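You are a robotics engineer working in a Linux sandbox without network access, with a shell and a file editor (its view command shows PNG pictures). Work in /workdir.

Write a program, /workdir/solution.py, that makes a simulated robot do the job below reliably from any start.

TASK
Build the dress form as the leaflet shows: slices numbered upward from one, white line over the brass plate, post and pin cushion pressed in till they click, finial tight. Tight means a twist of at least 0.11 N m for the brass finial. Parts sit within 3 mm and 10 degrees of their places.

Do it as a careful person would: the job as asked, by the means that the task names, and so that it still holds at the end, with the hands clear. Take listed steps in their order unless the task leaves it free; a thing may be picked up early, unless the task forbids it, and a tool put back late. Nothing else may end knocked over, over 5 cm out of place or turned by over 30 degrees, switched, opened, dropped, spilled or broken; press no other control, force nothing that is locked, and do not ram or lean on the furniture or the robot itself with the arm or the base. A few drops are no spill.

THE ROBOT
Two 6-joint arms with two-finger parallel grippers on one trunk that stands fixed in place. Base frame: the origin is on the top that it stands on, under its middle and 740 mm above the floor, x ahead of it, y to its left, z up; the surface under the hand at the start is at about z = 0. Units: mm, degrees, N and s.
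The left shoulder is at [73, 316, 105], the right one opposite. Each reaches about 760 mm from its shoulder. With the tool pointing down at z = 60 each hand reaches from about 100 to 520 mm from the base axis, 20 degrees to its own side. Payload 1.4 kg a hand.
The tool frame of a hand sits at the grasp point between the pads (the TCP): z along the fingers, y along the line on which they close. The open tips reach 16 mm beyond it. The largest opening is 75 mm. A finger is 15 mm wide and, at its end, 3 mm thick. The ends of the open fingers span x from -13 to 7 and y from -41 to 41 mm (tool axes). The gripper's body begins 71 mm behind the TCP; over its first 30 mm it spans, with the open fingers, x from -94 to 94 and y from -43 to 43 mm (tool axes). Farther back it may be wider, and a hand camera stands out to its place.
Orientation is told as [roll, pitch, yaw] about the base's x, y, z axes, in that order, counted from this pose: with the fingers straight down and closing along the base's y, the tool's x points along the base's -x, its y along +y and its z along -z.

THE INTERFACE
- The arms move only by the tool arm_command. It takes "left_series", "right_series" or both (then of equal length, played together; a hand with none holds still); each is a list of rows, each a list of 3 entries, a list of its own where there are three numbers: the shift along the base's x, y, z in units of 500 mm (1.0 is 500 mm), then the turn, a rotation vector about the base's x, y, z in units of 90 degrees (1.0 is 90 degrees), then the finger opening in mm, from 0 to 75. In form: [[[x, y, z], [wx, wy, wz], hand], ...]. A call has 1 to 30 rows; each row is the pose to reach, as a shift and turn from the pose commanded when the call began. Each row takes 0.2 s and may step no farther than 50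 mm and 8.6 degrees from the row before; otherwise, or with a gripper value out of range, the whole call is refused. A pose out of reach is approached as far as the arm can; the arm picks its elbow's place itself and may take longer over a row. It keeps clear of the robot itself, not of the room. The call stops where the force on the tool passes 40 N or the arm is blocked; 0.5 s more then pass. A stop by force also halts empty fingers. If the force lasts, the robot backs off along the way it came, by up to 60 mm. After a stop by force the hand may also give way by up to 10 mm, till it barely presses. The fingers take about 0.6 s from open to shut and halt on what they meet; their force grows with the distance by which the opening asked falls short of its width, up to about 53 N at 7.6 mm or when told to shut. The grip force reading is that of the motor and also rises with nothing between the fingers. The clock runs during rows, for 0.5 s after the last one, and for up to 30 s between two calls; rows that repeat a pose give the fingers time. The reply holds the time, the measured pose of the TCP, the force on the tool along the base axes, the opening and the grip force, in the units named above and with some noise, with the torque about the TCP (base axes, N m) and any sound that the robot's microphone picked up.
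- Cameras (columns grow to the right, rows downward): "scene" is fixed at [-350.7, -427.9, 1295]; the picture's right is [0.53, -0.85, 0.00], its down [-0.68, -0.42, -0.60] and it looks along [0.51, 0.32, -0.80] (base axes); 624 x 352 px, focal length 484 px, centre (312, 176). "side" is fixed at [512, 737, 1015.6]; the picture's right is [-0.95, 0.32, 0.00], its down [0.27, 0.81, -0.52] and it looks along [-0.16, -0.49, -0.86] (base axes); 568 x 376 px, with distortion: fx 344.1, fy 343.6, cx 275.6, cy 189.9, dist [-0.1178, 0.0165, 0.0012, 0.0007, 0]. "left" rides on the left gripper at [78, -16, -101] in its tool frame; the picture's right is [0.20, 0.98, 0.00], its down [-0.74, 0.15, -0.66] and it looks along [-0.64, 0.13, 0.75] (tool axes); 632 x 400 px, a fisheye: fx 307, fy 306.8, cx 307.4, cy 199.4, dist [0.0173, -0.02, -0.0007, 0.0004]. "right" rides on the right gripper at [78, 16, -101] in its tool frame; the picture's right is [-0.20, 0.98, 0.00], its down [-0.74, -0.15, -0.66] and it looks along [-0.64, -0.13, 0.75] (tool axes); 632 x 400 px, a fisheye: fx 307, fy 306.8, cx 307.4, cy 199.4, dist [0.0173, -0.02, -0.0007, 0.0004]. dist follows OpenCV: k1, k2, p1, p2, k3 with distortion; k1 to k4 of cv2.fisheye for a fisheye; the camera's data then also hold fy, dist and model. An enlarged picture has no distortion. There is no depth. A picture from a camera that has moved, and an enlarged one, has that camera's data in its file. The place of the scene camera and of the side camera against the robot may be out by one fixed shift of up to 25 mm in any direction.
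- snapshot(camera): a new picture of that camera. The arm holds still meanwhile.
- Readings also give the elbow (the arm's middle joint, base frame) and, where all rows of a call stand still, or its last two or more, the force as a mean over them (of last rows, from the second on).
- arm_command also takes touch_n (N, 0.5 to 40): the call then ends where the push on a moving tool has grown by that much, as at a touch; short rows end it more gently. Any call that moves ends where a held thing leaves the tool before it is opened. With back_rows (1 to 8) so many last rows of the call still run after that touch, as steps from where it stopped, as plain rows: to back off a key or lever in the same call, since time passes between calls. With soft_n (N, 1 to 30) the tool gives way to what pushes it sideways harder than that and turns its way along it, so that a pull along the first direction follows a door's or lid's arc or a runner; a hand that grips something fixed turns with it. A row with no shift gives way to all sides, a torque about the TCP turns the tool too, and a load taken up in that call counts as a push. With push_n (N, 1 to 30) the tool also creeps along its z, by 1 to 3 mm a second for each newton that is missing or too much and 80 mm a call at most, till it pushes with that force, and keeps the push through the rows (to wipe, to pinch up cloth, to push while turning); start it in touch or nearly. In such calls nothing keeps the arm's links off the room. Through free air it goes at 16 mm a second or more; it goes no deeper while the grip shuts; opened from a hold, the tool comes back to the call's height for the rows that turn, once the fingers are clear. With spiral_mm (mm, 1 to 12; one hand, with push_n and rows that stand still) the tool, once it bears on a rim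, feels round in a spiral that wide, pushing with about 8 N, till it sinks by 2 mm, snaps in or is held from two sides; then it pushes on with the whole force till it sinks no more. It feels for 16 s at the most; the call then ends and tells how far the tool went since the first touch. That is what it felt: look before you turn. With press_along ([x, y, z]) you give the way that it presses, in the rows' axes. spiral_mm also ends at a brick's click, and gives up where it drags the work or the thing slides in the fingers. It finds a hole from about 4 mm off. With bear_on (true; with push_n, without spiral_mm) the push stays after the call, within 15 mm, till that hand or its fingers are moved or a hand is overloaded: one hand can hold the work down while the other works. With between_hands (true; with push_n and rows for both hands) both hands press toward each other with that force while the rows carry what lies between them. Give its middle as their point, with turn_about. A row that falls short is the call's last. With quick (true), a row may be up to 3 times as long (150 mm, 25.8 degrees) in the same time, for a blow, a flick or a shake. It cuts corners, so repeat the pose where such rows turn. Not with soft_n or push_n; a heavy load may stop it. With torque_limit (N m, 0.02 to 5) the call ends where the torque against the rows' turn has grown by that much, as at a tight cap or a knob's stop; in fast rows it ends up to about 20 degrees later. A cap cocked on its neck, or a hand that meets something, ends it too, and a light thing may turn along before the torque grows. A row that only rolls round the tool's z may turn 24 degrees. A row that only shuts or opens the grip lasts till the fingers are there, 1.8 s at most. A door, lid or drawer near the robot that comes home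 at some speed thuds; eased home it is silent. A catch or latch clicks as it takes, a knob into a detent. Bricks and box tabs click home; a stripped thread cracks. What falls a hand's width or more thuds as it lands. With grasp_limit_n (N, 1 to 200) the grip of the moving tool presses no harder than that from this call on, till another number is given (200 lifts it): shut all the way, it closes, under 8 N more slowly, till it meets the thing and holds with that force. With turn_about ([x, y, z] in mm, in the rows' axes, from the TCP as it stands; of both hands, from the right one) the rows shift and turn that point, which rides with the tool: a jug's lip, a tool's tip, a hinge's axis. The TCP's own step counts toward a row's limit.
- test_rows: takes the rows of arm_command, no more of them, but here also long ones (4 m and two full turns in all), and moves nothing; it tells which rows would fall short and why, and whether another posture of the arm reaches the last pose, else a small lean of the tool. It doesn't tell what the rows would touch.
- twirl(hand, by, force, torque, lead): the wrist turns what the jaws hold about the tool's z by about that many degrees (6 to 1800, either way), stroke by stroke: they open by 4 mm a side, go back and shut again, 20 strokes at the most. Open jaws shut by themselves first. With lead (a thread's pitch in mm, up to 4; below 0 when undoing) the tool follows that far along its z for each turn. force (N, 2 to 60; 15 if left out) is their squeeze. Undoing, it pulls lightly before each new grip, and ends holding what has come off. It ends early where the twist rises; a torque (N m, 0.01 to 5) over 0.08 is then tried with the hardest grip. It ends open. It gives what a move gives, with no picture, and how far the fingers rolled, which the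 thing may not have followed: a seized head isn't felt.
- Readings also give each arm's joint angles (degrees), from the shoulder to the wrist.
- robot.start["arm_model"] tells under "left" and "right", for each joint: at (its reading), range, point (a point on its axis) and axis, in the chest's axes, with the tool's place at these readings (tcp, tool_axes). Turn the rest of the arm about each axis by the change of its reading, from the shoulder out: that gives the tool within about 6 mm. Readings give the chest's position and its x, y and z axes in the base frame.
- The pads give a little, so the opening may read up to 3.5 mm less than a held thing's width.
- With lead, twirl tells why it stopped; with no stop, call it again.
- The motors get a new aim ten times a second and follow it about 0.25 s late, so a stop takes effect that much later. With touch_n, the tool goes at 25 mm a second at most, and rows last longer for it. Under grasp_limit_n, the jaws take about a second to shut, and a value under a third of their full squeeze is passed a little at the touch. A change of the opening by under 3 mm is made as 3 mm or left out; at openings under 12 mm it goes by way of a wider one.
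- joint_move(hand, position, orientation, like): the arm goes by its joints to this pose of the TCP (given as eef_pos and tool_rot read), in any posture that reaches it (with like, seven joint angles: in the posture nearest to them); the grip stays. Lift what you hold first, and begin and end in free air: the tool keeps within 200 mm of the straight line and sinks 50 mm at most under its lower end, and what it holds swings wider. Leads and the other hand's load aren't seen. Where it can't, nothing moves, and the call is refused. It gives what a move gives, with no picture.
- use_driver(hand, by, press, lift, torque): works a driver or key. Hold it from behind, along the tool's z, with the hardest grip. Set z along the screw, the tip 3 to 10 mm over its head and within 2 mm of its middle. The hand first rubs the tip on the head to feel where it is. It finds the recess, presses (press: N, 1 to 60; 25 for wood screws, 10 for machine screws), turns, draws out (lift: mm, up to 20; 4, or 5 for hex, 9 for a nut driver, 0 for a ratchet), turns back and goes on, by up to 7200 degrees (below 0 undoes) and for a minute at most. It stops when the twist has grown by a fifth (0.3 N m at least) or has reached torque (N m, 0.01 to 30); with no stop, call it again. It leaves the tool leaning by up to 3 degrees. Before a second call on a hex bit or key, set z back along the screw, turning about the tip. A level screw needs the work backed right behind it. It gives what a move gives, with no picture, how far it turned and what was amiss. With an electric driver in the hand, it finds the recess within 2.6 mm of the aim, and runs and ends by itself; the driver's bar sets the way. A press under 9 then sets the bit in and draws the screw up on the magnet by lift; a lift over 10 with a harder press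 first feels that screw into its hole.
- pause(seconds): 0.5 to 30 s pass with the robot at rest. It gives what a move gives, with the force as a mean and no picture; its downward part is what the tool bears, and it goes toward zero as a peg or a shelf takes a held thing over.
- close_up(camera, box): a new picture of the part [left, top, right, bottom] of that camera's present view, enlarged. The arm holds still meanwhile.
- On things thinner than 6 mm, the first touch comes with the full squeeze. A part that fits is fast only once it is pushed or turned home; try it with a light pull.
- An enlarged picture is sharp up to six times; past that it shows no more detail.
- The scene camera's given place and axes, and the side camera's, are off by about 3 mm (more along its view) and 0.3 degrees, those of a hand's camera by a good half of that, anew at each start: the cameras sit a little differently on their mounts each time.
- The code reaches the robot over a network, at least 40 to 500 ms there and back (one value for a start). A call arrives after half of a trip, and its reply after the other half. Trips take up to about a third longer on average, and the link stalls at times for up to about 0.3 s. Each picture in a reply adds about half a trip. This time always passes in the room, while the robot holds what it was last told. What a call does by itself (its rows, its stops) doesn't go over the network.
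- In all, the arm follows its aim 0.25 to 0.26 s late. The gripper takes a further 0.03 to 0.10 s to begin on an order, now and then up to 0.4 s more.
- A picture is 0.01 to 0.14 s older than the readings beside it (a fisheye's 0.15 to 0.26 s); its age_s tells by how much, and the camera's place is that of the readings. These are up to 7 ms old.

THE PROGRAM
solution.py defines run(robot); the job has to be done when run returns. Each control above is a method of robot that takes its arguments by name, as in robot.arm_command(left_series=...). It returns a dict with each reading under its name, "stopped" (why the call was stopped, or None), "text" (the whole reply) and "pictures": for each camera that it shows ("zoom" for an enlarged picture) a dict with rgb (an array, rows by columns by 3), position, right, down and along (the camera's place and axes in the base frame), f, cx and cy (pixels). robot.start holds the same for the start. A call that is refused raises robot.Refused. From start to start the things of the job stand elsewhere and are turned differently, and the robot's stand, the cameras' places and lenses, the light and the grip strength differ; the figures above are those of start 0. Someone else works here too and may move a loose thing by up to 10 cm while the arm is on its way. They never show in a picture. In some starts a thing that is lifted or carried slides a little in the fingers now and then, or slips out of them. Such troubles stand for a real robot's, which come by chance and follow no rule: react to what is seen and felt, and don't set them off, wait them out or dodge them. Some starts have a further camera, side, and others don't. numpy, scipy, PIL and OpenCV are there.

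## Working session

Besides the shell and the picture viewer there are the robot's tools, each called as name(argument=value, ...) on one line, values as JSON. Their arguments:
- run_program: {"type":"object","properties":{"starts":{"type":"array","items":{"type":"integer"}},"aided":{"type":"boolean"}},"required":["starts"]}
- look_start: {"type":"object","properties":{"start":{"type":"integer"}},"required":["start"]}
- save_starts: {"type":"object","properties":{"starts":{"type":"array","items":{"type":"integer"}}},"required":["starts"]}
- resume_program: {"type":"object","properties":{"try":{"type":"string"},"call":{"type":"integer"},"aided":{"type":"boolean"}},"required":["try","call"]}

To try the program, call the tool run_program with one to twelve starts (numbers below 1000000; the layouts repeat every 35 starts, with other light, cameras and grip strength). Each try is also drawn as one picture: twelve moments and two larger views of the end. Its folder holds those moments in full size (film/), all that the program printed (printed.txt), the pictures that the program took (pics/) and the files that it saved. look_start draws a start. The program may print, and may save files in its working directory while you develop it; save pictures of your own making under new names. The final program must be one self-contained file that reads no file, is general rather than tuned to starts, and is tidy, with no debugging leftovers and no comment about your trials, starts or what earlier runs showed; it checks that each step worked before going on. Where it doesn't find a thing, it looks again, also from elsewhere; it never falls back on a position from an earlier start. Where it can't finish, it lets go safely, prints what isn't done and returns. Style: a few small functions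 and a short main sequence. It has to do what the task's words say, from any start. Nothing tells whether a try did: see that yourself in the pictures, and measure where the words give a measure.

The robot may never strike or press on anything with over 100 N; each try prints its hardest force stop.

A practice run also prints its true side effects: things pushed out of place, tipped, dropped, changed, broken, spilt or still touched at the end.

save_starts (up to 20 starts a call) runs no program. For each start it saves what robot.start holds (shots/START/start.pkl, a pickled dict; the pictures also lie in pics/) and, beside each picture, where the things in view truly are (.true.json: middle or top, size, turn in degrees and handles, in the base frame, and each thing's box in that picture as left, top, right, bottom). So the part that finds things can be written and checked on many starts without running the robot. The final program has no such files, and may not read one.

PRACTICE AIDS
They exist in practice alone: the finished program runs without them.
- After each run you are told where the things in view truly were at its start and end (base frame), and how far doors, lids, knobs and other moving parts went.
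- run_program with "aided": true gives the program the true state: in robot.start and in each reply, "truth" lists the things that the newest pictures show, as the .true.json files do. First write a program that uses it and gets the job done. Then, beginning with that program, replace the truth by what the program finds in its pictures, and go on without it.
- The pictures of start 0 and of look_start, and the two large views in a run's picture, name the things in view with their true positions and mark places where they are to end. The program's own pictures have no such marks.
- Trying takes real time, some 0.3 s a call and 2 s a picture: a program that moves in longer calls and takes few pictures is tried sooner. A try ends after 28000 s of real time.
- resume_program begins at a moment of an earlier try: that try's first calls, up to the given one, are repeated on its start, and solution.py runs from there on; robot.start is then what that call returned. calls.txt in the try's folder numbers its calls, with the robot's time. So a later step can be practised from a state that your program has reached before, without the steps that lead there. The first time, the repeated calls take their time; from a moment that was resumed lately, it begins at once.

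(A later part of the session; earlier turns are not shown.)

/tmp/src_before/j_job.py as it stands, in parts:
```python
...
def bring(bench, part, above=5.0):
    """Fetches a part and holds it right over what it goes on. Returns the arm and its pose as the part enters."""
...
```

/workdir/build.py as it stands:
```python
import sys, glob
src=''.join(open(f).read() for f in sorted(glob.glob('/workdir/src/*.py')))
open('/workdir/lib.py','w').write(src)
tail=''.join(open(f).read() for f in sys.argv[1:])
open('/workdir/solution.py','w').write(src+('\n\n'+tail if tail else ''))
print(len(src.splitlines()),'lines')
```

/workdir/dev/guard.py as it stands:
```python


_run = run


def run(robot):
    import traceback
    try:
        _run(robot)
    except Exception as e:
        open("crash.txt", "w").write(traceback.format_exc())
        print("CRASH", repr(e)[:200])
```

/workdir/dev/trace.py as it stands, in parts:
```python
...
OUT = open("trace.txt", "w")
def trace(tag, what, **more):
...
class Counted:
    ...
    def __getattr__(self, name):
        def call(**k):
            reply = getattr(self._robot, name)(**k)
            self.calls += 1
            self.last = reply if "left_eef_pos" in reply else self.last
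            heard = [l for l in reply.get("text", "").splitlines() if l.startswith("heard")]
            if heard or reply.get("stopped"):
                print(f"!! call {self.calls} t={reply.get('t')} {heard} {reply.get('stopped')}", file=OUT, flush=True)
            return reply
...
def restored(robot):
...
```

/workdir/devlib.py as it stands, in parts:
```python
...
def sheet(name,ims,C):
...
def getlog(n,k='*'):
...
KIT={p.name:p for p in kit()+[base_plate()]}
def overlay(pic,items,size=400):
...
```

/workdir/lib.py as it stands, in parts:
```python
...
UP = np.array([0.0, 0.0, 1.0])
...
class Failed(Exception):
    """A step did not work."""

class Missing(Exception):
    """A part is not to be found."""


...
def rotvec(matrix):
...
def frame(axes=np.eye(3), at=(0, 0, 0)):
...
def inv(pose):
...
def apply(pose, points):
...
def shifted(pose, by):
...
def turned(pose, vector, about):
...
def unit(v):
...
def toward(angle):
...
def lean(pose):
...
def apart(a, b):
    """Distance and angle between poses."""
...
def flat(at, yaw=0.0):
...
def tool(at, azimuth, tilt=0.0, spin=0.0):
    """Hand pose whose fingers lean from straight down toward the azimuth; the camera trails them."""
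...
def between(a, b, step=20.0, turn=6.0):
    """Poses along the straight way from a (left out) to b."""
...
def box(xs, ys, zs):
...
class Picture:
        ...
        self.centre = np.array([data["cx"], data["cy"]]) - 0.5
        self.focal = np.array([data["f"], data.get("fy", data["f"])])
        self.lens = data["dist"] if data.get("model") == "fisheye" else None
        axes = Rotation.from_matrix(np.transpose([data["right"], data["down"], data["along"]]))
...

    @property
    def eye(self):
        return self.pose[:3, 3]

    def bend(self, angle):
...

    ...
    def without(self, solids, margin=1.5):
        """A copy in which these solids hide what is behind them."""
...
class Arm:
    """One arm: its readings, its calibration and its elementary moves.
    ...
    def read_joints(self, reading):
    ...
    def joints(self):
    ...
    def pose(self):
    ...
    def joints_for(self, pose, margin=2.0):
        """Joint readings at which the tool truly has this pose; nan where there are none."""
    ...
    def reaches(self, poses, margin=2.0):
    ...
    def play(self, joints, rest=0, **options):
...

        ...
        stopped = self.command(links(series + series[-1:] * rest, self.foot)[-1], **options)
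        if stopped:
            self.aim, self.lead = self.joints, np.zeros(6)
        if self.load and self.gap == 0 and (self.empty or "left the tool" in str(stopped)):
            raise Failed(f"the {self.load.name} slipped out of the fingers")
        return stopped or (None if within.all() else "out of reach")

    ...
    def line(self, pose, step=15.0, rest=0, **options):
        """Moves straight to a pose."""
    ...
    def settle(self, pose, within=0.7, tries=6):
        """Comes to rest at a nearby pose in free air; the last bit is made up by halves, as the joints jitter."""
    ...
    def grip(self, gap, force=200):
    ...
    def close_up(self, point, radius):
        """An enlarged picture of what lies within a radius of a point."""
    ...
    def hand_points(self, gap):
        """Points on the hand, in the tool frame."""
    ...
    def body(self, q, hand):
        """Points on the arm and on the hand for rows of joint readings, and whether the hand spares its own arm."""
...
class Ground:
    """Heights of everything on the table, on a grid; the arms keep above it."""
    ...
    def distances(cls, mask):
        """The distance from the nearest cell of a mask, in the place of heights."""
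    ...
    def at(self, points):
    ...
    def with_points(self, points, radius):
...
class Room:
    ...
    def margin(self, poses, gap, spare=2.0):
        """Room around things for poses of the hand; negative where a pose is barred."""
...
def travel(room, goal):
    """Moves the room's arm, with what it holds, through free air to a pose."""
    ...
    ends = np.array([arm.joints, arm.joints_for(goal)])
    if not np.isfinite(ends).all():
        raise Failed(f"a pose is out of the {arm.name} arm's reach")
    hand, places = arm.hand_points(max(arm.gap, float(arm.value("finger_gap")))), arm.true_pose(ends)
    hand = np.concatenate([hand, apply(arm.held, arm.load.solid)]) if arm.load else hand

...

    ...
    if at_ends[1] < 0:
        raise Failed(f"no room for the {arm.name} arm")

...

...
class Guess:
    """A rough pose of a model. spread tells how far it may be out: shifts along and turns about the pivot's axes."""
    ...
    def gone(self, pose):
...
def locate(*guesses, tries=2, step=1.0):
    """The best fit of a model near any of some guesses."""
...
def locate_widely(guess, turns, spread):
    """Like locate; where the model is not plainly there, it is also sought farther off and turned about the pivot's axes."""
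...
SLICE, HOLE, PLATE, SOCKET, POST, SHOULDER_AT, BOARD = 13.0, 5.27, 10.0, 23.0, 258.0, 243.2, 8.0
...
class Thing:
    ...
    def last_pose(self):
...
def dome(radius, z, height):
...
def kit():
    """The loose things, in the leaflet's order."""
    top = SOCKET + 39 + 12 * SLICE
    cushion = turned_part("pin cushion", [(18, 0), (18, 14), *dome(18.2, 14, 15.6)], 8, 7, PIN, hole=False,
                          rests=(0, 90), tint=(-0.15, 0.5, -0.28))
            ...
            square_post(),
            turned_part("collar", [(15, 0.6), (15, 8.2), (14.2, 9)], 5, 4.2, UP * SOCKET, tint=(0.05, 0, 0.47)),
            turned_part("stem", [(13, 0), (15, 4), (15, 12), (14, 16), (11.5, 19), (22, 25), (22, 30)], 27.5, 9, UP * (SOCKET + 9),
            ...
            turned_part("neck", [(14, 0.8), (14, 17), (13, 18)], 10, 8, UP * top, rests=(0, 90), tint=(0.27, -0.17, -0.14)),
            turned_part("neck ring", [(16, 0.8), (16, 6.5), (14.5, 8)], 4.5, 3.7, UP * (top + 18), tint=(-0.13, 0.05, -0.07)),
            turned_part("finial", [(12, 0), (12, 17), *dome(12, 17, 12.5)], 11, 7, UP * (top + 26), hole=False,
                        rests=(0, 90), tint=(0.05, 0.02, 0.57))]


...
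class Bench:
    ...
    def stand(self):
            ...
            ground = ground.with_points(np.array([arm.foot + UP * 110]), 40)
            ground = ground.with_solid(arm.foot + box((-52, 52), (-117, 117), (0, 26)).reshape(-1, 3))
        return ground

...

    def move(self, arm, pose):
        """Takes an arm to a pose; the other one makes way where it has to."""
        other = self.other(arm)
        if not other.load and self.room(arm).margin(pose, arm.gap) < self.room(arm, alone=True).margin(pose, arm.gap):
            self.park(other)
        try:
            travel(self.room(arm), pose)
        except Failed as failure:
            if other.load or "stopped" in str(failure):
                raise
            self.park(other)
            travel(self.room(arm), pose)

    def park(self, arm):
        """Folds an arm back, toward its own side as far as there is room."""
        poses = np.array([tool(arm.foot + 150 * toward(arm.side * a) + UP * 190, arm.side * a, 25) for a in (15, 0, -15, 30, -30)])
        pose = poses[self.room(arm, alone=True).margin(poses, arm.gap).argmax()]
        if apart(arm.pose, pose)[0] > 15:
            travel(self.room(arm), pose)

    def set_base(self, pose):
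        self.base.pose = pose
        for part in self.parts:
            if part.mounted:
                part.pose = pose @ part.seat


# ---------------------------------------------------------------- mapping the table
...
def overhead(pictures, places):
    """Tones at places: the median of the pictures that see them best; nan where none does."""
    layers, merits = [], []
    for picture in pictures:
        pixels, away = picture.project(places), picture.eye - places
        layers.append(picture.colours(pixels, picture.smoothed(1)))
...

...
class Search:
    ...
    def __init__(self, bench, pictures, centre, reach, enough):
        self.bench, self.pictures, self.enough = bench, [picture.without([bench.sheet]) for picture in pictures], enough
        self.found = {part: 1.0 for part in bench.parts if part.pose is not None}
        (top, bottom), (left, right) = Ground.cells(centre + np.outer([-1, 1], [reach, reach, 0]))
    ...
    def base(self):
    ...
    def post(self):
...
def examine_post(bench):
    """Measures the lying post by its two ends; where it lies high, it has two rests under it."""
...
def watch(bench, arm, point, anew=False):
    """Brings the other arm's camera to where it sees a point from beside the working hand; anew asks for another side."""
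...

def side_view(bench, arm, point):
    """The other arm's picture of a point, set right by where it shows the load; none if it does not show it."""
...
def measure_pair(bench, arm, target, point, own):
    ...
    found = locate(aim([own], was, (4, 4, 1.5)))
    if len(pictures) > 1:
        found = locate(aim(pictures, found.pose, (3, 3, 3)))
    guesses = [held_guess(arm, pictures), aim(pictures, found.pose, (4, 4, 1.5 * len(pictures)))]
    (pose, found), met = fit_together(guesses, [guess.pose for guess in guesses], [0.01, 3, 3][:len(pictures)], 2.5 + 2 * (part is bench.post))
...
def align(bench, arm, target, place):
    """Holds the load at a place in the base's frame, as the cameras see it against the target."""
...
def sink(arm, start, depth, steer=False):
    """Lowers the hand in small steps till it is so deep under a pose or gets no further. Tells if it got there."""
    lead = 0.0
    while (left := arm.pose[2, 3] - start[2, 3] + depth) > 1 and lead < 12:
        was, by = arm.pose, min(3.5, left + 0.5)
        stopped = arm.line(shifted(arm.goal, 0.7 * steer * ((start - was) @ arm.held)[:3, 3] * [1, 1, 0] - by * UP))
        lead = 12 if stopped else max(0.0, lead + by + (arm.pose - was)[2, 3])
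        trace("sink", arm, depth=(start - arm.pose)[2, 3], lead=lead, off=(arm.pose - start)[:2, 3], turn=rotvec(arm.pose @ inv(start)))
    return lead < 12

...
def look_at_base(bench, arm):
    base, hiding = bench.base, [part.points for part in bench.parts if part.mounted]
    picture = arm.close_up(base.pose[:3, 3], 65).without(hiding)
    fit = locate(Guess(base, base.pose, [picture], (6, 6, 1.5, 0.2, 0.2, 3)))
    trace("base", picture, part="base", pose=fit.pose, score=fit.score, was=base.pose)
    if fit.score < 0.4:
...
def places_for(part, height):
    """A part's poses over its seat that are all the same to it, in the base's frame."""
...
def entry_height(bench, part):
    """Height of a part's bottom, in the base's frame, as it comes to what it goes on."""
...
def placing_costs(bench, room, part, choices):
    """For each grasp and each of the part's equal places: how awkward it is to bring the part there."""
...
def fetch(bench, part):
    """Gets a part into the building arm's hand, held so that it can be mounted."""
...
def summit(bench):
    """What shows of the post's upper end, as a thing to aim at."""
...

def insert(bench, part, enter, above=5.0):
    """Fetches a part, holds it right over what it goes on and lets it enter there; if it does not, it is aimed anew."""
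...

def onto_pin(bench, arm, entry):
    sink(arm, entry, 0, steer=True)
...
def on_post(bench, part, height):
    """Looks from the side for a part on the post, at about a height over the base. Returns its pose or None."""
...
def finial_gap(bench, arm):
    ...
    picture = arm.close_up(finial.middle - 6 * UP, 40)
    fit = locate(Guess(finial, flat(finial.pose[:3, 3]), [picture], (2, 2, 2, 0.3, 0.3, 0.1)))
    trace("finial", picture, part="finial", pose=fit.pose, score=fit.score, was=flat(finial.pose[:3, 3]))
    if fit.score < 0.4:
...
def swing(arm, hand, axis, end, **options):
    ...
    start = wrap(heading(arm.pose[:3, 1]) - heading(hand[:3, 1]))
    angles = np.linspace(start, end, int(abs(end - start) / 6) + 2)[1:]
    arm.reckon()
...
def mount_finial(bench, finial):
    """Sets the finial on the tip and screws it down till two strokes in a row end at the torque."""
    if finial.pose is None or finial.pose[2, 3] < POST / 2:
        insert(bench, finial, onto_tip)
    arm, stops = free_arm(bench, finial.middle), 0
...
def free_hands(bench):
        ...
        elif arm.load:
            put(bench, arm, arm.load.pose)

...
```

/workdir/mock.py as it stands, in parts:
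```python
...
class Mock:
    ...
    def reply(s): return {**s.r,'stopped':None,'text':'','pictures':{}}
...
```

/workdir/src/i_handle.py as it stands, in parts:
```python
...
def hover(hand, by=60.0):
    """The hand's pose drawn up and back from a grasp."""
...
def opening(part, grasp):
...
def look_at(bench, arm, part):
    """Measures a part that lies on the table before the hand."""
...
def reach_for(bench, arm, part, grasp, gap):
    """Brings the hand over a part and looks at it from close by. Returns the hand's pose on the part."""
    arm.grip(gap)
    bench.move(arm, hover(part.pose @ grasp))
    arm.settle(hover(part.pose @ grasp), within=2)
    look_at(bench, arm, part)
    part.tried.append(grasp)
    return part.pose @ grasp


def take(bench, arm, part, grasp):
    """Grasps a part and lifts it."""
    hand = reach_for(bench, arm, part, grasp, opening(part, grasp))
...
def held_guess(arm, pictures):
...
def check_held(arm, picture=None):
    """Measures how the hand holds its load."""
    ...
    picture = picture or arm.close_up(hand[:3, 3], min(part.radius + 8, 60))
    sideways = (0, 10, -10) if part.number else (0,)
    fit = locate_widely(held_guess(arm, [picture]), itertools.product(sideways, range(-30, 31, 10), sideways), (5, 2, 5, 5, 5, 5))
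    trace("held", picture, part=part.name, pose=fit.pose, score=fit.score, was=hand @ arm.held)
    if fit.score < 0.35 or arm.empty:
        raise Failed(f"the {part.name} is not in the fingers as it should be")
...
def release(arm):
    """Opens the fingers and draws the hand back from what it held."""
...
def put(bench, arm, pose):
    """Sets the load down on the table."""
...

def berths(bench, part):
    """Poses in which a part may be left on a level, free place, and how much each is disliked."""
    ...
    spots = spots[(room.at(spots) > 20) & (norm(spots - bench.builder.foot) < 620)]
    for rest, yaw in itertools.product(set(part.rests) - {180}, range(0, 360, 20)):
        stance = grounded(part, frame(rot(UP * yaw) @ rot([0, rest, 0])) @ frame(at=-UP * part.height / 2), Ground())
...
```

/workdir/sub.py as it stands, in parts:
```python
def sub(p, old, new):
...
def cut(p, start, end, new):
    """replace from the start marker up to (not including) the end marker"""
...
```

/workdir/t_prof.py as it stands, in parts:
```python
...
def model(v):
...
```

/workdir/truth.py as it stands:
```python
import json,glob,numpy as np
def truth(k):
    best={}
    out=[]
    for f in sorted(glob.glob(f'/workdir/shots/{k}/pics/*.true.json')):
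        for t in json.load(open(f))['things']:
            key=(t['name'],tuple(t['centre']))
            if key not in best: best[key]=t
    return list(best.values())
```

```bash
cd /workdir && cat > /tmp/e1.py <<'EOF'
from sub import *
# models
sub('f_', '''[(18, 0), (18, 14), *dome(18.2, 14, 15.6)]''', '''[(18, 0), (18, 14), *dome(18.6, 14, 14.2)]''')
sub('f_', '''[(12, 0), (12, 17), *dome(12, 17, 12.5)]''', '''[(12, 0), (12, 17.2), *dome(12.4, 17.2, 12.5)]''')
sub('f_', '''UP * SOCKET, tint=(0.05, 0, 0.47))''', '''UP * SOCKET, rests=(0, 90), tint=(0.05, 0, 0.47))''')
sub('f_', '''UP * (top + 18), tint=(-0.13, 0.05, -0.07))''', '''UP * (top + 18),
                        rests=(0, 90), tint=(-0.13, 0.05, -0.07))''')
sub('i_', '''itertools.product(set(part.rests) - {180}, range(0, 360, 20))''', '''itertools.product(part.rests[:1 + (lean(part.pose) > 45)], range(0, 360, 20))''')
# memory
sub('h_t', '''    layers, merits = [], []
    for picture in pictures:
        pixels, away''', '''    if len(places) > 80:
        return np.concatenate([overhead(pictures, half) for half in np.array_split(places, 2)])
    layers, merits = [], []
    for picture in pictures:
        pixels, away''')
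# parking
cut('g_', '    def move(self, arm, pose):', '    def set_base', '''    def move(self, arm, pose):
        """Takes an arm to a pose; the other one makes way where it has to."""
        other = self.other(arm)
        if not arm.reaches(pose):
            raise Failed(f"a pose is out of the {arm.name} arm's reach")
        if not other.load and self.room(arm).margin(pose, 75.0) < self.room(arm, alone=True).margin(pose, 75.0):
            self.park(other, pose)
        try:
            travel(self.room(arm), pose)
        except Failed as failure:
            if other.load or "stopped" in str(failure):
                raise
            self.park(other, pose)
            travel(self.room(arm), pose)

    def park(self, arm, others_goal=None):
        """Folds an arm back, toward its own side as far as there is room, and clear of where the other one is to go."""
        azimuths, other = arm.side * np.array([15, 0, -15, 30, -30, 50, 70, 90]), self.other(arm)
        poses = np.array([tool(arm.foot + 150 * toward(azimuth) + UP * 190, azimuth, 25) for azimuth in azimuths])
        room = self.room(arm, alone=True).margin(poses, arm.gap)
        if others_goal is not None:
            needed = Ground().with_points(other.points_at(other.joints_for(others_goal)), 16).heights > 0
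            room = np.minimum(room, [Ground.distances(needed).at(arm.points_at(q)).min() / 1.5 for q in arm.joints_for(poses)])
        if apart(arm.pose, poses[room.argmax()])[0] > 15:
            travel(self.room(arm), poses[room.argmax()])

''')
sub('c_', '''    @property
    def points(self):
        return self.body(self.joints[None], self.hand_points(75.0))[0][0]
''', '''    def points_at(self, q):
        return self.body(q[None], self.hand_points(75.0))[0][0]

    @property
    def points(self):
        return self.points_at(self.joints)
''')
sub('c_', '''    if not np.isfinite(ends).all():
        raise Failed(f"a pose is out of the {arm.name} arm's reach")
    hand, places''', '''    hand, places''')
sub('i_', '''    arm.grip(gap)
    bench.move(arm, hover(part.pose @ grasp))
    arm.settle(hover(part.pose @ grasp), within=2)
    look_at(bench, arm, part)
    part.tried.append(grasp)
''', '''    part.tried.append(grasp)
    arm.grip(gap)
    bench.move(arm, hover(part.pose @ grasp))
    arm.settle(hover(part.pose @ grasp), within=2)
    look_at(bench, arm, part)
''')
sub('/workdir/dev/trace.py', '''            if heard or reply.get("stopped"):''', '''            if "out of reach" in reply.get("text", ""):
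                print("!! short", self.calls, [l[:400] for l in reply["text"].splitlines() if "out of reach" in l], file=OUT, flush=True)
            if heard or reply.get("stopped"):''')
EOF
python3 /tmp/e1.py 2>&1 || (cp /tmp/e1.py . && python3 e1.py; rm e1.py)
cat > dev/e7.py <<'EOF'


def run(robot):
    bench = restored(robot)
    robot = bench.arms[0].robot
    real = Arm.command

    def command(self, readings, **options):
        rs = [readings[0]] + [pose for a, b in zip(readings, readings[1:]) for pose in between(a, b, 48, 8.3)]
        rows = [[((p[:3, 3] - rs[0][:3, 3]) / 500).tolist(), (rotvec(p @ inv(rs[0])) / 90).tolist(), float(self.gap)] for p in rs[1:31]]
        text = robot.test_rows(**{f"{self.name}_series": rows})["text"]
        r = real(self, readings, **options)
        if r:
            print("rows", np.round(self.read_joints(np.array(rs))), text[:1500], "now", self.joints, self.reply["text"][:600], file=OUT, flush=True)
        return r
    Arm.command = command
    try:
        examine_post(bench)
    except Failed as f:
        print(f)
EOF
python3 build.py dev/trace.py dev/e7.py dev/guard.py
```

```text
2483 lines
```

resume_program(try="033_start7", call=179)

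```text
start 7: the program ran to its end; ended at 424 s after 6 calls; force stops 0; side effects: none; picture: runs/034_start7/film.png
truly, at the start (base frame, mm): brass collar middle [538.0, 668.0, 5.0], turned 155.0 degrees; turned stem middle [650.0, 98.0, 15.0], turned -31.0 degrees; blue body slice middle [193.0, 227.0, 12.0], turned 162.0 degrees; pink body slice middle [462.0, 492.0, 7.0], turned -179.0 degrees; yellow body slice middle [432.0, 269.0, 15.0], turned 102.0 degrees; green body slice middle [367.0, 696.0, 15.0], turned 0.0 degrees; blue body slice middle [244.0, 918.0, 7.0], turned 60.0 degrees; pink body slice middle [359.0, 266.0, 15.0], turned -84.0 degrees; yellow body slice middle [145.0, 415.0, 7.0], turned -136.0 degrees; green body slice middle [367.0, 795.0, 15.0], turned 180.0 degrees; blue body slice middle [367.0, 180.0, 15.0], turned 0.0 degrees; pink body slice middle [127.0, 586.0, 7.0], turned 49.0 degrees; yellow body slice middle [262.0, 90.0, 15.0], turned 180.0 degrees; green body slice middle [285.0, 612.0, 15.0], turned -67.0 degrees; linen neck middle [489.0, 374.0, 9.0], turned -136.0 degrees; neck ring middle [451.0, 864.0, 4.0], turned 94.0 degrees
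truly, at the end (base frame, mm): brass collar middle [538.0, 668.0, 5.0], turned 155.0 degrees; turned stem middle [650.0, 98.0, 15.0], turned -31.0 degrees; blue body slice middle [193.0, 227.0, 12.0], turned 162.0 degrees; pink body slice middle [161.0, -15.0, 7.0], turned 51.0 degrees; yellow body slice middle [432.0, 269.0, 15.0], turned 102.0 degrees; green body slice middle [367.0, 696.0, 15.0], turned 0.0 degrees; blue body slice middle [244.0, 918.0, 7.0], turned 60.0 degrees; pink body slice middle [359.0, 266.0, 15.0], turned -84.0 degrees; yellow body slice middle [145.0, 415.0, 7.0], turned -136.0 degrees; green body slice middle [367.0, 795.0, 15.0], turned 180.0 degrees; blue body slice middle [367.0, 180.0, 15.0], turned 0.0 degrees; pink body slice middle [127.0, 586.0, 7.0], turned 49.0 degrees; yellow body slice middle [262.0, 90.0, 15.0], turned 180.0 degrees; green body slice middle [285.0, 612.0, 15.0], turned -67.0 degrees; linen neck middle [489.0, 374.0, 9.0], turned -136.0 degrees; neck ring middle [451.0, 864.0, 4.0], turned 94.0 degrees
the left arm was stopped on its way: out of reach
```

```bash
cd /workdir && cut -c1-420 runs/034_start7/trace.txt | grep -v "^ \[" | head -14; grep "^ \[" runs/034_start7/trace.txt | awk 'NR%3==0' | cut -c1-60
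```

```text
restored /workdir/runs/033_start7/ckpt_179_413.4.pkz after mount pin cushion
!! short 185 ["left hand out of reach, approached as far as the arm can: row 1 (row 1: the arm would meet the robot's body; short by 14.0 mm and 2.0 degrees)"]
rows [[ 18. -51. 161.  25.   4.   1.]
   1.6433185 ] t: 424.1
left_eef_pos: [251.8, 373.1, 42.7]
left_tool_rot: [2.6, -45.1, 20.1]
left_wrist_force: [1.1, 0.1, 0.1]
left_wrist_torque: [0.02, 0.0, 0.02]
left_finger_gap: 74.9
left_gripper_force: 0.0
left_joint angles: [-17.8, -50.7, 0.0, 161.0, 24.7, 94.2, 1.6]
left_elbow: [-115.1, 243.9, 272.1]
left hand out of reach, approached as far as the arm can: row 1 (row 1: the arm would meet the robot's body; short by 14.0 mm and 2.0 degrees)
right_eef_pos: [208.7, -299.4, 191.2]
 [ 21. -42. 146.  30.   5.   4.]
 [ 28. -17. 114.  44.   6.   6.]
 [ 36.  12.  78.  61.   7.   8.]
 [ 39.  22.  65.  67.   7.   9.]
```

```bash
cd /workdir && cat > e1.py <<'EOF'
from sub import *
sub('a_', '''class Missing(Exception):''', '''class Blocked(Failed):
    """An arm found no way to a pose."""


class Missing(Exception):''')
sub('c_', '''raise Failed(f"no room for the {arm.name} arm")''', '''raise Blocked(f"no room for the {arm.name} arm")''')
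sub('c_', '''            if stopped:
                raise Failed(f"the {arm.name} arm was stopped on its way: {stopped}")
            return
    raise Failed(f"no free way for the {arm.name} arm")''', '''            if not stopped:
                return
            if stopped != "out of reach":
                raise Failed(f"the {arm.name} arm was stopped on its way: {stopped}")
            arm.line(shifted(arm.pose, 30 * UP), rest=1)
            break
    raise Blocked(f"no free way for the {arm.name} arm")''')
sub('g_', '''        except Failed as failure:
            if other.load or "stopped" in str(failure):
                raise
''', '''        except Blocked:
''')
sub('g_', '''        if not other.load and self.room(arm)''', '''        if self.room(arm)''')
sub('g_', '''box((-52, 52), (-117, 117), (0, 26))''', '''box((-56, 56), (-119, 119), (0, 40))''')
# finial
sub('j_', '''    fit = locate(Guess(finial, flat(finial.pose[:3, 3]), [picture], (2, 2, 2, 0.3, 0.3, 0.1)))
''', '''    fit = locate_widely(Guess(finial, flat(finial.pose[:3, 3]), [picture], (2, 2, 2, 0.3, 0.3, 0.1)), [(0, 0, 0)], (9, 9, 1, 0.3, 0.3, 0.1))
''')
sub('j_', '''int(abs(end - start) / 6) + 2)[1:]''', '''int(abs(end - start) / (4 if options else 7)) + 2)[1:]''')
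sub('j_', '''    if finial.pose is None or finial.pose[2, 3] < POST / 2:
''', '''    if finial.tried and finial.last_pose[2, 3] > POST / 2:
        finial.pose = on_post(bench, finial, finial.last_pose[2, 3] - bench.base.pose[2, 3])
    if finial.pose is None or finial.pose[2, 3] < POST / 2:
''')
sub('j_', '''    picture = arm.close_up(base.pose[:3, 3], 65).without(hiding)
    fit = locate(Guess(base, base.pose, [picture], (6, 6, 1.5, 0.2, 0.2, 3)))
''', '''    picture = arm.close_up(base.pose[:3, 3], 65).without(hiding)
    fit = locate_widely(Guess(base, base.pose, [picture], (6, 6, 1.5, 0.2, 0.2, 3)), np.outer(range(-24, 25, 6), UP), (12, 12, 0.8, 0.2, 0.2, 3))
''')
sub('h_u', '''        self.bench, self.pictures, self.enough = bench, [picture.without([bench.sheet]) for picture in pictures], enough
''', '''        hiding = [bench.sheet] + [part.points for part in bench.parts if part.mounted]
        self.bench, self.pictures, self.enough = bench, [picture.without(hiding) for picture in pictures], enough
''')
EOF
python3 e1.py; python3 build.py; grep -n -E " side | held |align|STUCK|FAILED| look " runs/033_start18/trace.txt | awk '/collar/' | sed -E 's/ +/ /g; s/\[ /[/g; s/score //; s/at \[[^]]*\]//' | cut -c1-130 | head -40; grep -E "base base|around" runs/033_start13/trace.txt | sed -n '3,9p' | cut -c1-130
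```

```text
2491 lines
102:#37 look collar 0.68  lean 0 moved [1.1 1.4 1.2] [0.4 -0.9 0. ]
105:#38 held collar 0.81  lean 1 moved [0.1 0. -0.1] [-0.5 -0.2 0. ]
106:#39 held collar 0.83  lean 1 moved [0.2 0.2 0.2] [0.1 0.1 -0. ]
107:#40 held collar 0.79  lean 0 moved [0.2 -0.1 0.3] [-0.1 -0.2 0. ]
108:#41 side collar 0.10  lean 0 moved [0.2 -0. -0.2] [0. -0. 0.]
109:#42 align collar 0.76  lean 0 moved [-0.1 -0. 0. ] [0.1 -0. 0. ] | post [315.8 324.6 7.8] 0.84
111:#43 held collar 0.73  lean 1 moved [-0.1 0.2 -0. ] [0. 0.1 -0. ]
112:#44 side collar 0.27  lean 1 moved [0.8 -0.2 -0.9] [0. -0. -0.]
113:#45 align collar 0.79  lean 1 moved [0.2 0.1 -0.1] [0. -0. -0.] | post [316.3 326. 7.3] 0.82
115:#46 held collar 0.81  lean 0 moved [-0.1 -0. -0.2] [0. -0.1 0. ]
116:#47 side collar 0.35  lean 0 moved [-0.3 0. -1.2] [0. -0. -0.]
117:#48 align collar 0.80  lean 0 moved [0. -0. -0.] [0. 0. 0.] | post [316.5 324.8 7.1] 0.80
119:#49 held collar 0.78  lean 0 moved [0.1 0. 0.2] [-0. 0. -0.]
120:#50 side collar 0.44  lean 0 moved [-1.2 0.2 -2.1] [-0. -0. -0.]
121:#51 align collar 0.65  lean 0 moved [-1.3 -0.2 0.4] [-0. 0.2 -0. ] | post [319.6 325.5 5.6] 0.64
123:#52 held collar 0.74  lean 0 moved [-0. -0. 0.] [0. -0. 0.]
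124:#53 side collar 0.38  lean 0 moved [-1.1 0.2 -1. ] [0. -0. 0.]
125:#54 align collar 0.70  lean 0 moved [-1.3 -0.2 0.3] [-0.1 0.2 -0. ] | post [319.7 325.9 5.9] 0.62
137:#55 held collar 0.49  lean 13 moved [0.3 -0.3 -5.2] [1.8 -12.7 0.1]
139:#56 held collar 0.50  lean 0 moved [0.4 0.1 -0. ] [0.1 -0.1 -0. ]
140:#57 side collar 0.35  lean 0 moved [-1.2 0.2 1.4] [-0. 0. -0.]
141:#58 align collar 0.51  lean 0 moved [-0.1 0.1 0. ] [0.1 0.1 -0. ] | post [317.2 325. 6.5] 0.83
143:#59 held collar 0.49  lean 0 moved [-0.1 -0.1 -0.3] [0.1 0. 0. ]
144:#60 side collar 0.34  lean 0 moved [1.5 -0.4 0.8] [-0. -0. -0.]
145:#61 align collar 0.48  lean 0 moved [-0.1 -0. 0.1] [0. 0.1 0. ] | post [317. 325.2 6.8] 0.84
163:#62 held collar 0.52  lean 10 moved [2.1 0.7 -0. ] [5. -8.7 0.8]
164:#63 side collar 0.24  lean 10 moved [0.3 0. 0.7] [-0. -0. -0.]
165:#64 align collar 0.51  lean 10 moved [-0.3 -0. 0.2] [0.2 0.1 0. ] | post [316.8 325.7 6.9] 0.84
167:#65 held collar 0.54  lean 9 moved [1.3 1.1 -0.6] [2.5 -0.8 -0. ]
168:#66 side collar 0.39  lean 9 moved [-2.2 0.8 1.1] [-0. -0. -0.]
169:#67 align collar 0.45  lean 9 moved [0.2 0.1 -0.2] [0.4 0. 0. ] | post [315.5 325.1 7.3] 0.56
171:#68 held collar 0.53  lean 9 moved [-0.1 0.1 0.1] [0.2 -0. -0. ]
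172:#69 side collar 0.35  lean 9 moved [-2.2 0.8 1.3] [0. -0. -0.]
173:#70 align collar 0.54  lean 9 moved [0. 0.1 -0. ] [0.1 0.1 0. ] | post [315.9 325.3 6.9] 0.79
175:#71 held collar 0.51  lean 9 moved [-0.1 -0. 0.1] [0.2 0.1 0. ]
176:#72 side collar 0.32  lean 9 moved [-2.1 0.7 1.2] [-0. -0. -0.]
177:#73 align collar 0.50  lean 9 moved [-0. -0. 0.] [0.2 0. 0. ] | post [316. 325.4 6.8] 0.79
179:#74 held collar 0.52  lean 9 moved [-0.1 0. -0.1] [0.1 0. 0. ]
180:#75 side collar 0.33  lean 9 moved [-2. 0.9 1.3] [-0. -0. -0.]
181:#76 align collar 0.55  lean 9 moved [-0.1 -0. 0.1] [0.2 0.1 0. ] | post [315.9 325.4 6.8] 0.82
#2 around base score 0.00
#3 around base score 0.00
#5 base base score 0.66 at [328.3 331.6  10.2] lean 0 moved [0.2 0.2 1.3] [0.  0.  1.6]
#6 base base score 0.67 at [332.6 317.3  10.2] lean 0 moved [ 1.  -1.2  0. ] [ 0.   0.  -0.2]
#158 base base score 0.66 at [332.5 315.3   8.2] lean 0 moved [ 1.1 -2.   1. ] [-0.  -0.  -0.3]
#161 around base score 0.00
#162 around base score 0.00
```

```bash
cd /workdir && cat > t_side.py <<'EOF'
import sys
from devlib import *
lib.trace=lambda *a,**k:None
P=kit()
def summit_for(name):
    i=[p.name for p in P].index(name); post,last=P[1],P[i-1]
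    top = 0 if last is post else last.seat[2, 3] + last.height
    shape = [post.shape[post.shape[:, 2] > top]]
    if top > POST - 25: shape.append(last.shape + np.pad(last.seat[:3, 3], (0, 10)))
    return Thing("post", np.concatenate(shape), post.solid, seat=post.seat)
for k in map(int,sys.argv[1:]):
    L=getlog(33,k); seen={}
    for i,(t,p,m) in enumerate(L):
        if t!='side' or L[i+1][0]!='align' or m['part']=='post': continue
        seen[m['part']]=seen.get(m['part'],0)+1
        if seen[m['part']]>1 or ('slice' in m['part'] and m['part'] not in('slice 1','slice 11')): continue
        part=KIT[m['part']]; tn,tp,_=L[i+1][2]['target']; target=KIT['base'] if tn=='base' else summit_for(part.name)
        pose=m['was']; point=pose[:3,3]-10*UP; load=[apply(pose,part.solid)]
        own=L[i-1][1]
        f=locate(Guess(target,tp,[own.without(load,2)],(4,4,1.5,.1,.1,.3),frame(at=point)))
        g=Guess(target,f.pose,[p.without(load,2)],(6,6,6,.1,.1,.3),frame(at=point)); r=locate(g,step=2.,tries=4)
        sh=g.gone(r.pose)[:3]
        s=locate(Guess(part,shifted(pose,sh),[p],(2.5,2.5,2.5,.3,.3,.3)),step=1.5)
        ray=unit(point-p.eye); perp=lambda v:(v-ray*(v@ray)).round(1)
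        print(k,i,part.name,'old %.2f'%m['score'],perp((m['pose']-pose)[:3,3]),'| tgt %.2f'%r.score,perp(sh),'load %.2f'%s.score,perp((s.pose-pose)[:3,3]))
EOF
export OMP_NUM_THREADS=1 OPENBLAS_NUM_THREADS=1; python3 t_side.py 2 4 8 9 13 18 | sed -E 's/ +/ /g; s/\[ /[/g; s/ \]/]/g'
```

```text
2 11 pin cushion old 0.56 [-1.7 1.3 0.5] | tgt 0.73 [-1.6 0.5 -0.8] load 0.62 [-1.7 1.2 0.4]
2 41 collar old 0.71 [-1.3 0.6 -0.2] | tgt 0.77 [-0.9 0.5 -0.1] load 0.73 [-1. 0.5 -0.2]
2 54 stem old 0.82 [-2.1 1.1 -0.2] | tgt 0.74 [-1.8 1. -0.1] load 0.80 [-2.1 1.1 -0.3]
2 65 slice 1 old 0.78 [-0.7 0.3 -0.6] | tgt 0.84 [-0.7 0.4 -0.4] load 0.72 [-0.7 0.3 -0.7]
2 175 slice 11 old 0.82 [-0.3 0. -0.5] | tgt 0.80 [0.7 -0.9 -0.5] load 0.83 [-0.3 0. -0.6]
2 196 neck old 0.70 [-1.9 0.7 -1.] | tgt 0.68 [-1.3 0.5 -0.7] load 0.68 [-1.8 0.6 -1.1]
2 203 neck ring old 0.67 [-0.6 0.2 -0.4] | tgt 0.64 [-1.8 1. 0.] load 0.55 [-0.6 0.2 -0.5]
2 210 finial old 0.84 [-2.1 1. -0.4] | tgt 0.61 [-2. 1.1 -0.1] load 0.83 [-2.1 1.1 -0.4]
4 7 pin cushion old 0.70 [-2.5 2. 1.2] | tgt 0.76 [-2.2 1.4 0.2] load 0.74 [-2.5 2. 1.2]
4 31 collar old 0.83 [-0.8 0.4 -0.2] | tgt 0.79 [-0.7 0.3 -0.2] load 0.85 [-0.7 0.3 -0.3]
4 41 stem old 0.81 [-1.3 1.1 0.8] | tgt 0.83 [-1.3 1.2 1.] load 0.76 [-1.3 1.1 0.7]
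4 55 slice 1 old 0.82 [-1.5 1. 0.2] | tgt 0.81 [-1.9 1.2 0.2] load 0.83 [-1.5 1. 0.2]
4 157 slice 11 old 0.90 [-1. 0.5 -0.2] | tgt 0.74 [-0.8 0.4 -0.2] load 0.89 [-1. 0.5 -0.2]
4 174 neck old 0.77 [0.1 -0.3 -0.7] | tgt 0.79 [-0.3 0. -0.3] load 0.73 [0.1 -0.3 -0.7]
4 184 neck ring old 0.78 [-0.8 0.7 0.7] | tgt 0.63 [-1.6 1.1 0.5] load 0.71 [-0.9 0.8 0.7]
4 194 finial old 0.91 [-1.9 1. -0.1] | tgt 0.70 [-1.8 1. -0.] load 0.92 [-1.8 1. -0.2]
8 15 pin cushion old 0.76 [-1.2 1.8 2.2] | tgt 0.86 [-0.5 0.6 0.6] load 0.70 [-1.1 1.8 2.2]
8 40 collar old 0.88 [-0.6 0. -0.7] | tgt 0.73 [-0.9 0.2 -0.8] load 0.74 [-0.5 0. -0.7]
8 57 stem old 0.78 [-0.9 0.7 0.4] | tgt 0.75 [-0.6 0.5 0.4] load 0.74 [-1. 0.7 0.3]
8 71 slice 1 old 0.79 [-1.1 0.7 0.2] | tgt 0.74 [-1. 0.7 0.3] load 0.76 [-1.1 0.7 0.2]
8 174 slice 11 old 0.88 [-1. 0.7 0.4] | tgt 0.77 [-0.7 0.6 0.4] load 0.87 [-1. 0.7 0.4]
8 196 neck old 0.87 [0.1 -0.1 -0.3] | tgt 0.75 [-0.4 0.2 -0.] load 0.79 [-0.1 -0.1 -0.4]
8 206 neck ring old 0.57 [-1.8 1.1 0.1] | tgt 0.66 [-1.5 0.9 0.2] load 0.48 [-1.8 1.1 0.1]
8 218 finial old 0.83 [-1.8 0.8 -0.6] | tgt 0.65 [-1.8 0.9 -0.4] load 0.89 [-1.8 0.8 -0.6]
9 7 pin cushion old 0.75 [-4. -4.8 5.6] | tgt 0.86 [-3. -3.2 3.4] load 0.61 [-3.7 -4.6 5.5]
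9 41 collar old 0.89 [-0.3 -0.8 1.5] | tgt 0.87 [-0. -0.6 1.5] load 0.97 [-0.3 -0.8 1.5]
9 54 stem old 0.85 [0. -0.6 1.5] | tgt 0.80 [0.6 -0.3 1.5] load 0.82 [0. -0.6 1.5]
9 68 slice 1 old 0.82 [0.6 -0.4 1.7] | tgt 0.84 [1. -0.2 1.8] load 0.82 [0.5 -0.4 1.7]
13 11 pin cushion old 0.32 [-2.5 0.4 1.9] | tgt 0.62 [-2.1 2.2 6.8] load 0.75 [-2.4 2.4 7.3]
13 33 collar old 0.06 [-0. 0. 0.] | tgt 0.70 [0.6 0.2 6.3] load 0.00 [0.6 0.2 6.3]
13 43 stem old 0.88 [-0.6 0.6 6.8] | tgt 0.72 [-0.3 0.5 6.8] load 0.80 [-0.7 0.7 6.8]
13 53 slice 1 old 0.78 [0.8 0.1 5.8] | tgt 0.84 [-0.1 0.4 5.9] load 0.70 [0.7 0.1 5.8]
13 186 slice 11 old 0.75 [0.9 0.1 6.2] | tgt 0.82 [0.2 0.4 6.4] load 0.73 [0.9 0.1 6.3]
13 223 neck old 0.06 [0. -0. -0.4] | tgt 0.72 [0.7 0.2 6.1] load 0.00 [0.7 0.2 6.1]
13 233 neck ring old 0.00 [0. -0. -0.] | tgt 0.58 [-0.3 0.5 6.5] load 0.00 [-0.3 0.5 6.5]
13 243 finial old 0.32 [-0.4 0.2 1.2] | tgt 0.54 [-0.9 0.7 6.6] load 0.39 [-0.5 0.6 6.3]
18 12 pin cushion old 0.57 [-2.9 1.8 5.7] | tgt 0.63 [-2.5 1.5 4.7] load 0.67 [-2.5 1.7 5.5]
18 41 collar old 0.10 [0.2 -0.1 -0.2] | tgt 0.75 [3.1 -0.7 4.6] load 0.00 [3.1 -0.7 4.6]
```

```bash
cd /workdir && cat > e1.py <<'EOF'
from sub import *
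cut('j_', 'def side_view(', '    if len(pictures) > 1:\n        found', '''def side_view(bench, arm, point, aim):
    """The other arm's picture of a point, set right by where it shows the target and the load; none if it does not."""
    pose, picture = arm.pose @ arm.held, bench.other(arm).close_up(point + 12 * UP, 55)
    for guess in (lambda view: aim([view], (6, 6, 6)), lambda view: Guess(arm.load, pose, [view], (3, 3, 3, 0.3, 0.3, 0.3))):
        guess = guess(picture.without(arm.hulls, 3))
        seen = locate(guess, tries=4, step=guess.spread[0] / 6 + 1)
        trace("side", guess.pictures[0], part=guess.model.name, pose=seen.pose, score=seen.score, was=guess.pose)
        if seen.score > 0.45:
            picture.pose = shifted(picture.pose, -guess.gone(seen.pose)[:3])
    return [picture.without(arm.hulls, 2)] * (seen.score > 0.45)


def measure_pair(bench, arm, target, point, own):
    """Measures the load and what it goes on, near a point, in the same pictures."""
    part, hand, was = arm.load, arm.pose, bench.base.pose @ target.seat

    def aim(pictures, spread):
        load = [apply(hand @ arm.held, part.solid)]
        return Guess(target, found, [picture.without(load, 2) for picture in pictures], (*spread, 0.1, 0.1, 0.3), frame(at=point))

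    found = was
    found = locate(aim([own], (4, 4, 1.5))).pose
    pictures = [own, *side_view(bench, arm, point, aim)]
    if part is bench.post:
        watch(bench, arm, point, anew=True)
        pictures += side_view(bench, arm, point, aim)
''')
sub('j_', '''        found = locate(aim(pictures, found.pose, (3, 3, 3)))
    guesses = [held_guess(arm, pictures), aim(pictures, found.pose, (4, 4, 1.5 * len(pictures)))]''', '''        found = locate(aim(pictures, (3, 3, 3))).pose
    guesses = [held_guess(arm, pictures), aim(pictures, (4, 4, 1.5 * len(pictures)))]''')
EOF
python3 e1.py; python3 build.py; grep -h " side post" runs/033_start*/trace.txt | awk '{print $5}' | sort -n | tr '\n' ' '; echo; cat > t_held.py <<'EOF'
from devlib import *
lib.trace=lambda *a,**k:None
L=getlog(33,18); ims=[]
for i in (55,62,65,74):
    t,p,m=L[i]; part=KIT[m['part']]; hand=p.pose@inv(p.mount)
    g=Guess(part,m['was'],[p],(2.5,.7,2.5,1.5,3,1.5),hand@frame(at=UP*10))
    f=locate_widely(g,itertools.product((0,),range(-90,91,10),(0,)),(5,2,5,5,5,5))
    print(i,m['score'],f.score,rotvec(inv(hand)@f.pose@inv(m['was'])@hand)); ims.append(text(overlay(p,[(part,f.pose)],300),'%.2f'%f.score))
sheet('a',ims,4)
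EOF
python3 t_held.py
```

```text
2495 lines
0.56 0.57 0.60 0.60 0.64 0.65 0.65 0.65 0.67 0.68 0.69 0.70 0.70 0.72 0.73 0.73 0.75 0.76 0.77 0.77 0.78 0.79 0.79 0.81 0.81 0.82 0.82 0.83 0.84 0.84 0.86 0.86 
55 0.48631593918006777 0.9107452842154108 [ 0.66 49.59 -1.55]
62 0.5230250254904442 0.5177046098083058 [-3.65 -9.75  1.46]
65 0.5424596751303243 0.5064487578638697 [-0.08 -0.29 -0.09]
74 0.5228872824476491 0.5190827823223988 [-0.08  0.04  0.02]
```

View /workdir/v/a.png

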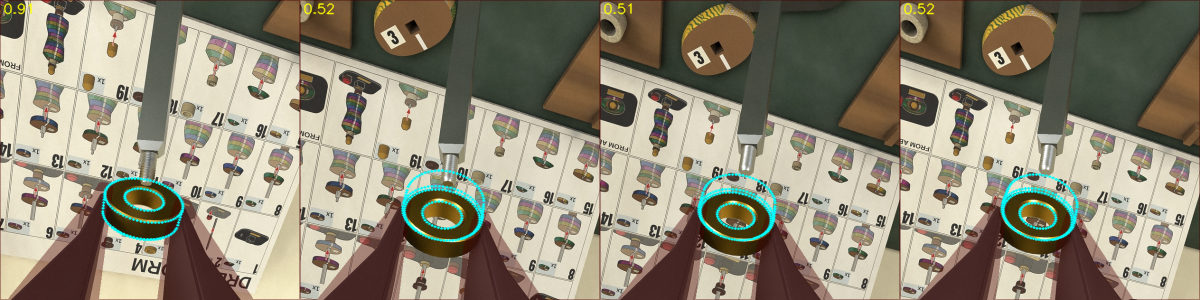

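```bash
cd /workdir && cat > e1.py <<'EOF'
from sub import *
cut('j_', 'def insert(', 'def onto_pin', '''def bring(bench, arm, height):
    """Takes the load over its seat, in the way that suits the grasp. Returns its place at that height, in the base's frame."""
    part = arm.load
    costs = placing_costs(bench, bench.room(arm, part, alone=True), part, inv(arm.held)[None])[0]
    if not np.isfinite(costs).any():
        raise Failed(f"the {part.name} sits badly in the fingers")
    place = places_for(part, height)[costs.argmin()]
    bench.move(arm, shifted(bench.base.pose @ place @ inv(arm.held), UP * (entry_height(bench, part) + 18 - height)))
    watch(bench, arm, apply(bench.base.pose, place[:3, 3]))
    check_held(arm)
    return place


def insert(bench, part, enter, above=5.0):
    """Fetches a part, holds it right over what it goes on and lets it enter there; if it does not, it is aimed anew."""
    arm, height = fetch(bench, part), entry_height(bench, part)
    for _ in range(4):
        place = bring(bench, arm, height + above)
        align(bench, arm, summit(bench) if height == POST else bench.base, place)
        entry, arm.sounds = shifted(bench.base.pose @ place @ inv(arm.held), -UP * above), ""
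        if enter(bench, arm, entry):
            return release(arm)
        trace("STUCK", arm)
        arm.line(shifted(arm.goal, UP * (entry - arm.goal)[2, 3] + 18 * UP), step=5, rest=1)
        check_held(arm)
    raise Failed(f"the {part.name} does not go into its place")


''')
sub('j_', '''    lead = 0.0
    while (left := arm.pose[2, 3] - start[2, 3] + depth) > 1 and lead < 12:''', '''    lead, most = 0.0, 8 if steer else 12
    while (left := arm.pose[2, 3] - start[2, 3] + depth) > 1 and lead < most:''')
sub('j_', '''lead = 12 if stopped''', '''lead = most if stopped''')
sub('j_', '''    return lead < 12''', '''    return lead < most''')
sub('i_', '''    sideways = (0, 10, -10) if part.number else (0,)
    fit = locate_widely(held_guess(arm, [picture]), itertools.product(sideways, range(-30, 31, 10), sideways), (5, 2, 5, 5, 5, 5))''',
'''    sideways, most = ((0, 10, -10), 40) if part.number else ((0,), 80)
    fit = locate_widely(held_guess(arm, [picture]), itertools.product(sideways, range(-most, most + 1, 10), sideways), (5, 2, 5, 5, 5, 5))''')
sub('i_', '''    if fit.score < 0.35 or arm.empty:''', '''    if fit.score < 0.42 or arm.empty:''')
sub('i_', '''def berths(bench, part):''', '''def put_back(bench, arm):
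    """Sets the load down where it came from; if it has turned in the fingers, as nearly level as the hand can."""
    part, room = arm.load, bench.room(arm, arm.load, alone=True)
    poses = turned(part.pose, np.outer(sorted(range(-90, 91, 5), key=abs), (part.pose @ inv(arm.held))[:3, 1]), part.middle)
    poses = shifted(poses, UP * (part.points[:, 2].min() - apply(poses, part.solid)[..., 2:].min(1)))
    hands = poses @ inv(arm.held)
    put(bench, arm, poses[np.argmax(room.margin([hands, hover(hands)], opening(part, inv(arm.held))).min(0) > 0)])


def berths(bench, part):''')
sub('k_', '''            put(bench, arm, arm.load.pose)''', '''            put_back(bench, arm)''')
EOF
python3 e1.py; python3 build.py dev/trace.py dev/full.py dev/guard.py; export OMP_NUM_THREADS=1 OPENBLAS_NUM_THREADS=1; python3 stats.py 33 2>&1 | tail -12 | cut -c1-400; grep -B7 -A2 "slipped" runs/033_start13/trace.txt | sed -E 's/ +/ /g; s/\[ /[/g; s/score //' | cut -c1-170
```

```text
2512 lines
target slice 79 med 0.81 0.70(033:2#77) 0.72(033:13#174)
target stem 9 med 0.79 0.70(033:13#44) 0.70(033:13#47)
top post 6 med 0.78 0.75(033:2#36) 0.76(033:13#28)
-- in-hand moves / leads
033:13 side off 8 #110 slice 6 2mm 6deg | leads {}
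033:16 side off 0  | leads {}
033:18 side off 7 #55 collar 5mm 13deg; #62 collar 2mm 10deg | leads {'post': (4.2, 1.0), 'collar': (14.0, 14.5)}
033:2 side off 3  | leads {'post': (14.6, 1.0), 'slice 3': (3.2, -2.8), 'slice 6': (3.3, -4.2), 'slice 7': (8.4, 16.0)}
033:4 side off 3 #154 slice 11 1mm 4deg; #191 finial 5mm 1deg | leads {'slice 1': (4.5, 15.5), 'slice 2': (13.8, 16.5), 'slice 3': (3.1, 5.9), 'slice 6': (3.1, 2.4)}
033:7 side off 5 #10 pin cushion 4mm 12deg; #13 pin cushion 4mm 15deg | leads {}
033:8 side off 3  | leads {'post': (10.8, 2.3), 'collar': (3.6, -2.9), 'slice 2': (12.5, 15.7), 'slice 5': (3.8, 7.7)}
033:9 side off 9 #112 slice 5 4mm 7deg | leads {'post': (12.6, 1.9), 'collar': (3.2, 17.6), 'slice 2': (12.2, 15.9), 'slice 3': (12.3, 16.1)}
#155 look slice 10 0.99 at [331.1 520.2 8.2] lean 0 moved [1.1 0.2 0.2] [0. -0.3 0.4]
fetch left t=1303.3 [296.1 507.3 86. ] F[0.3 0.4 -0.3] gap 42.5 part=slice 10 cost=[3.8 3.5] tilt=45.0
#156 look slice 10 1.01 at [330.4 519.7 8.4] lean 0 moved [-0.8 -0.5 0.2] [-0.4 0. 0.2]
at left t=1316.2 [317.9 511.9 31.3] F[0.2 0. 0.5] gap 24.6 off=[1.1 1.1 0.4]
gripped left t=1317.6 [318.4 511.4 31.3] F[-0.2 -0.4 0.9] gap 16.8 want=17.7
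#157 held slice 10 0.85 at [309. 529.4 62.4] lean 1 moved [-0.1 -0.2 -0.5] [0.1 0.1 0.3]
!! call 802 t=1323.4 [] stopped in row 8 (left hand): the held thing left the tool; the commanded pose is now the measured one
FAILED the slice 10 slipped out of the fingers {}
#158 base base 0.66 at [332.5 315.3 8.2] lean 0 moved [1.1 -2. 1. ] [-0. -0. -0.3]
#159 seat slice 10 0.41 at [331.9 315.4 180.9] lean 0 moved [-0.6 0.1 -6.3] [0.2 -0.1 0.1]
--
#195 look slice 12 1.00 at [327.8 98.9 8.6] lean 0 moved [-2.2 -1.1 0.6] [-0.1 0.4 -0.6]
fetch left t=1585.6 [325.5 99.1 81.9] F[0.3 0.1 -0.7] gap 48.8 part=slice 12 cost=[4.8 4.4] tilt=45.0
#196 look slice 12 1.05 at [328.4 98.4 8.9] lean 0 moved [0.6 -0.5 0.3] [-0.4 -0.4 0.3]
at left t=1600.0 [340.9 101.2 32.6] F[-0.3 0.1 0.7] gap 17.9 off=[0.5 -0. -0.1]
gripped left t=1601.6 [340.9 100.9 32.4] F[-0.1 1.1 2.6] gap 9.4 want=11.0
#197 held slice 12 0.83 at [333.3 120.2 62.2] lean 2 moved [-0.2 -0.4 -0.1] [0.5 0.8 -0.2]
!! call 940 t=1607.3 ['heard: thud'] stopped in row 11 (left hand): the held thing left the tool; the commanded pose is now the measured one
FAILED the slice 12 slipped out of the fingers {}
#198 base base 0.63 at [332.2 315.8 8.3] lean 0 moved [1.7 -1.1 0.9] [-0. -0. -0.2]
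#199 seat slice 12 0.43 at [332.5 315.2 207.7] lean 0 moved [0.4 -0.7 -5.6] [-0.2 0.2 -0.2]
```

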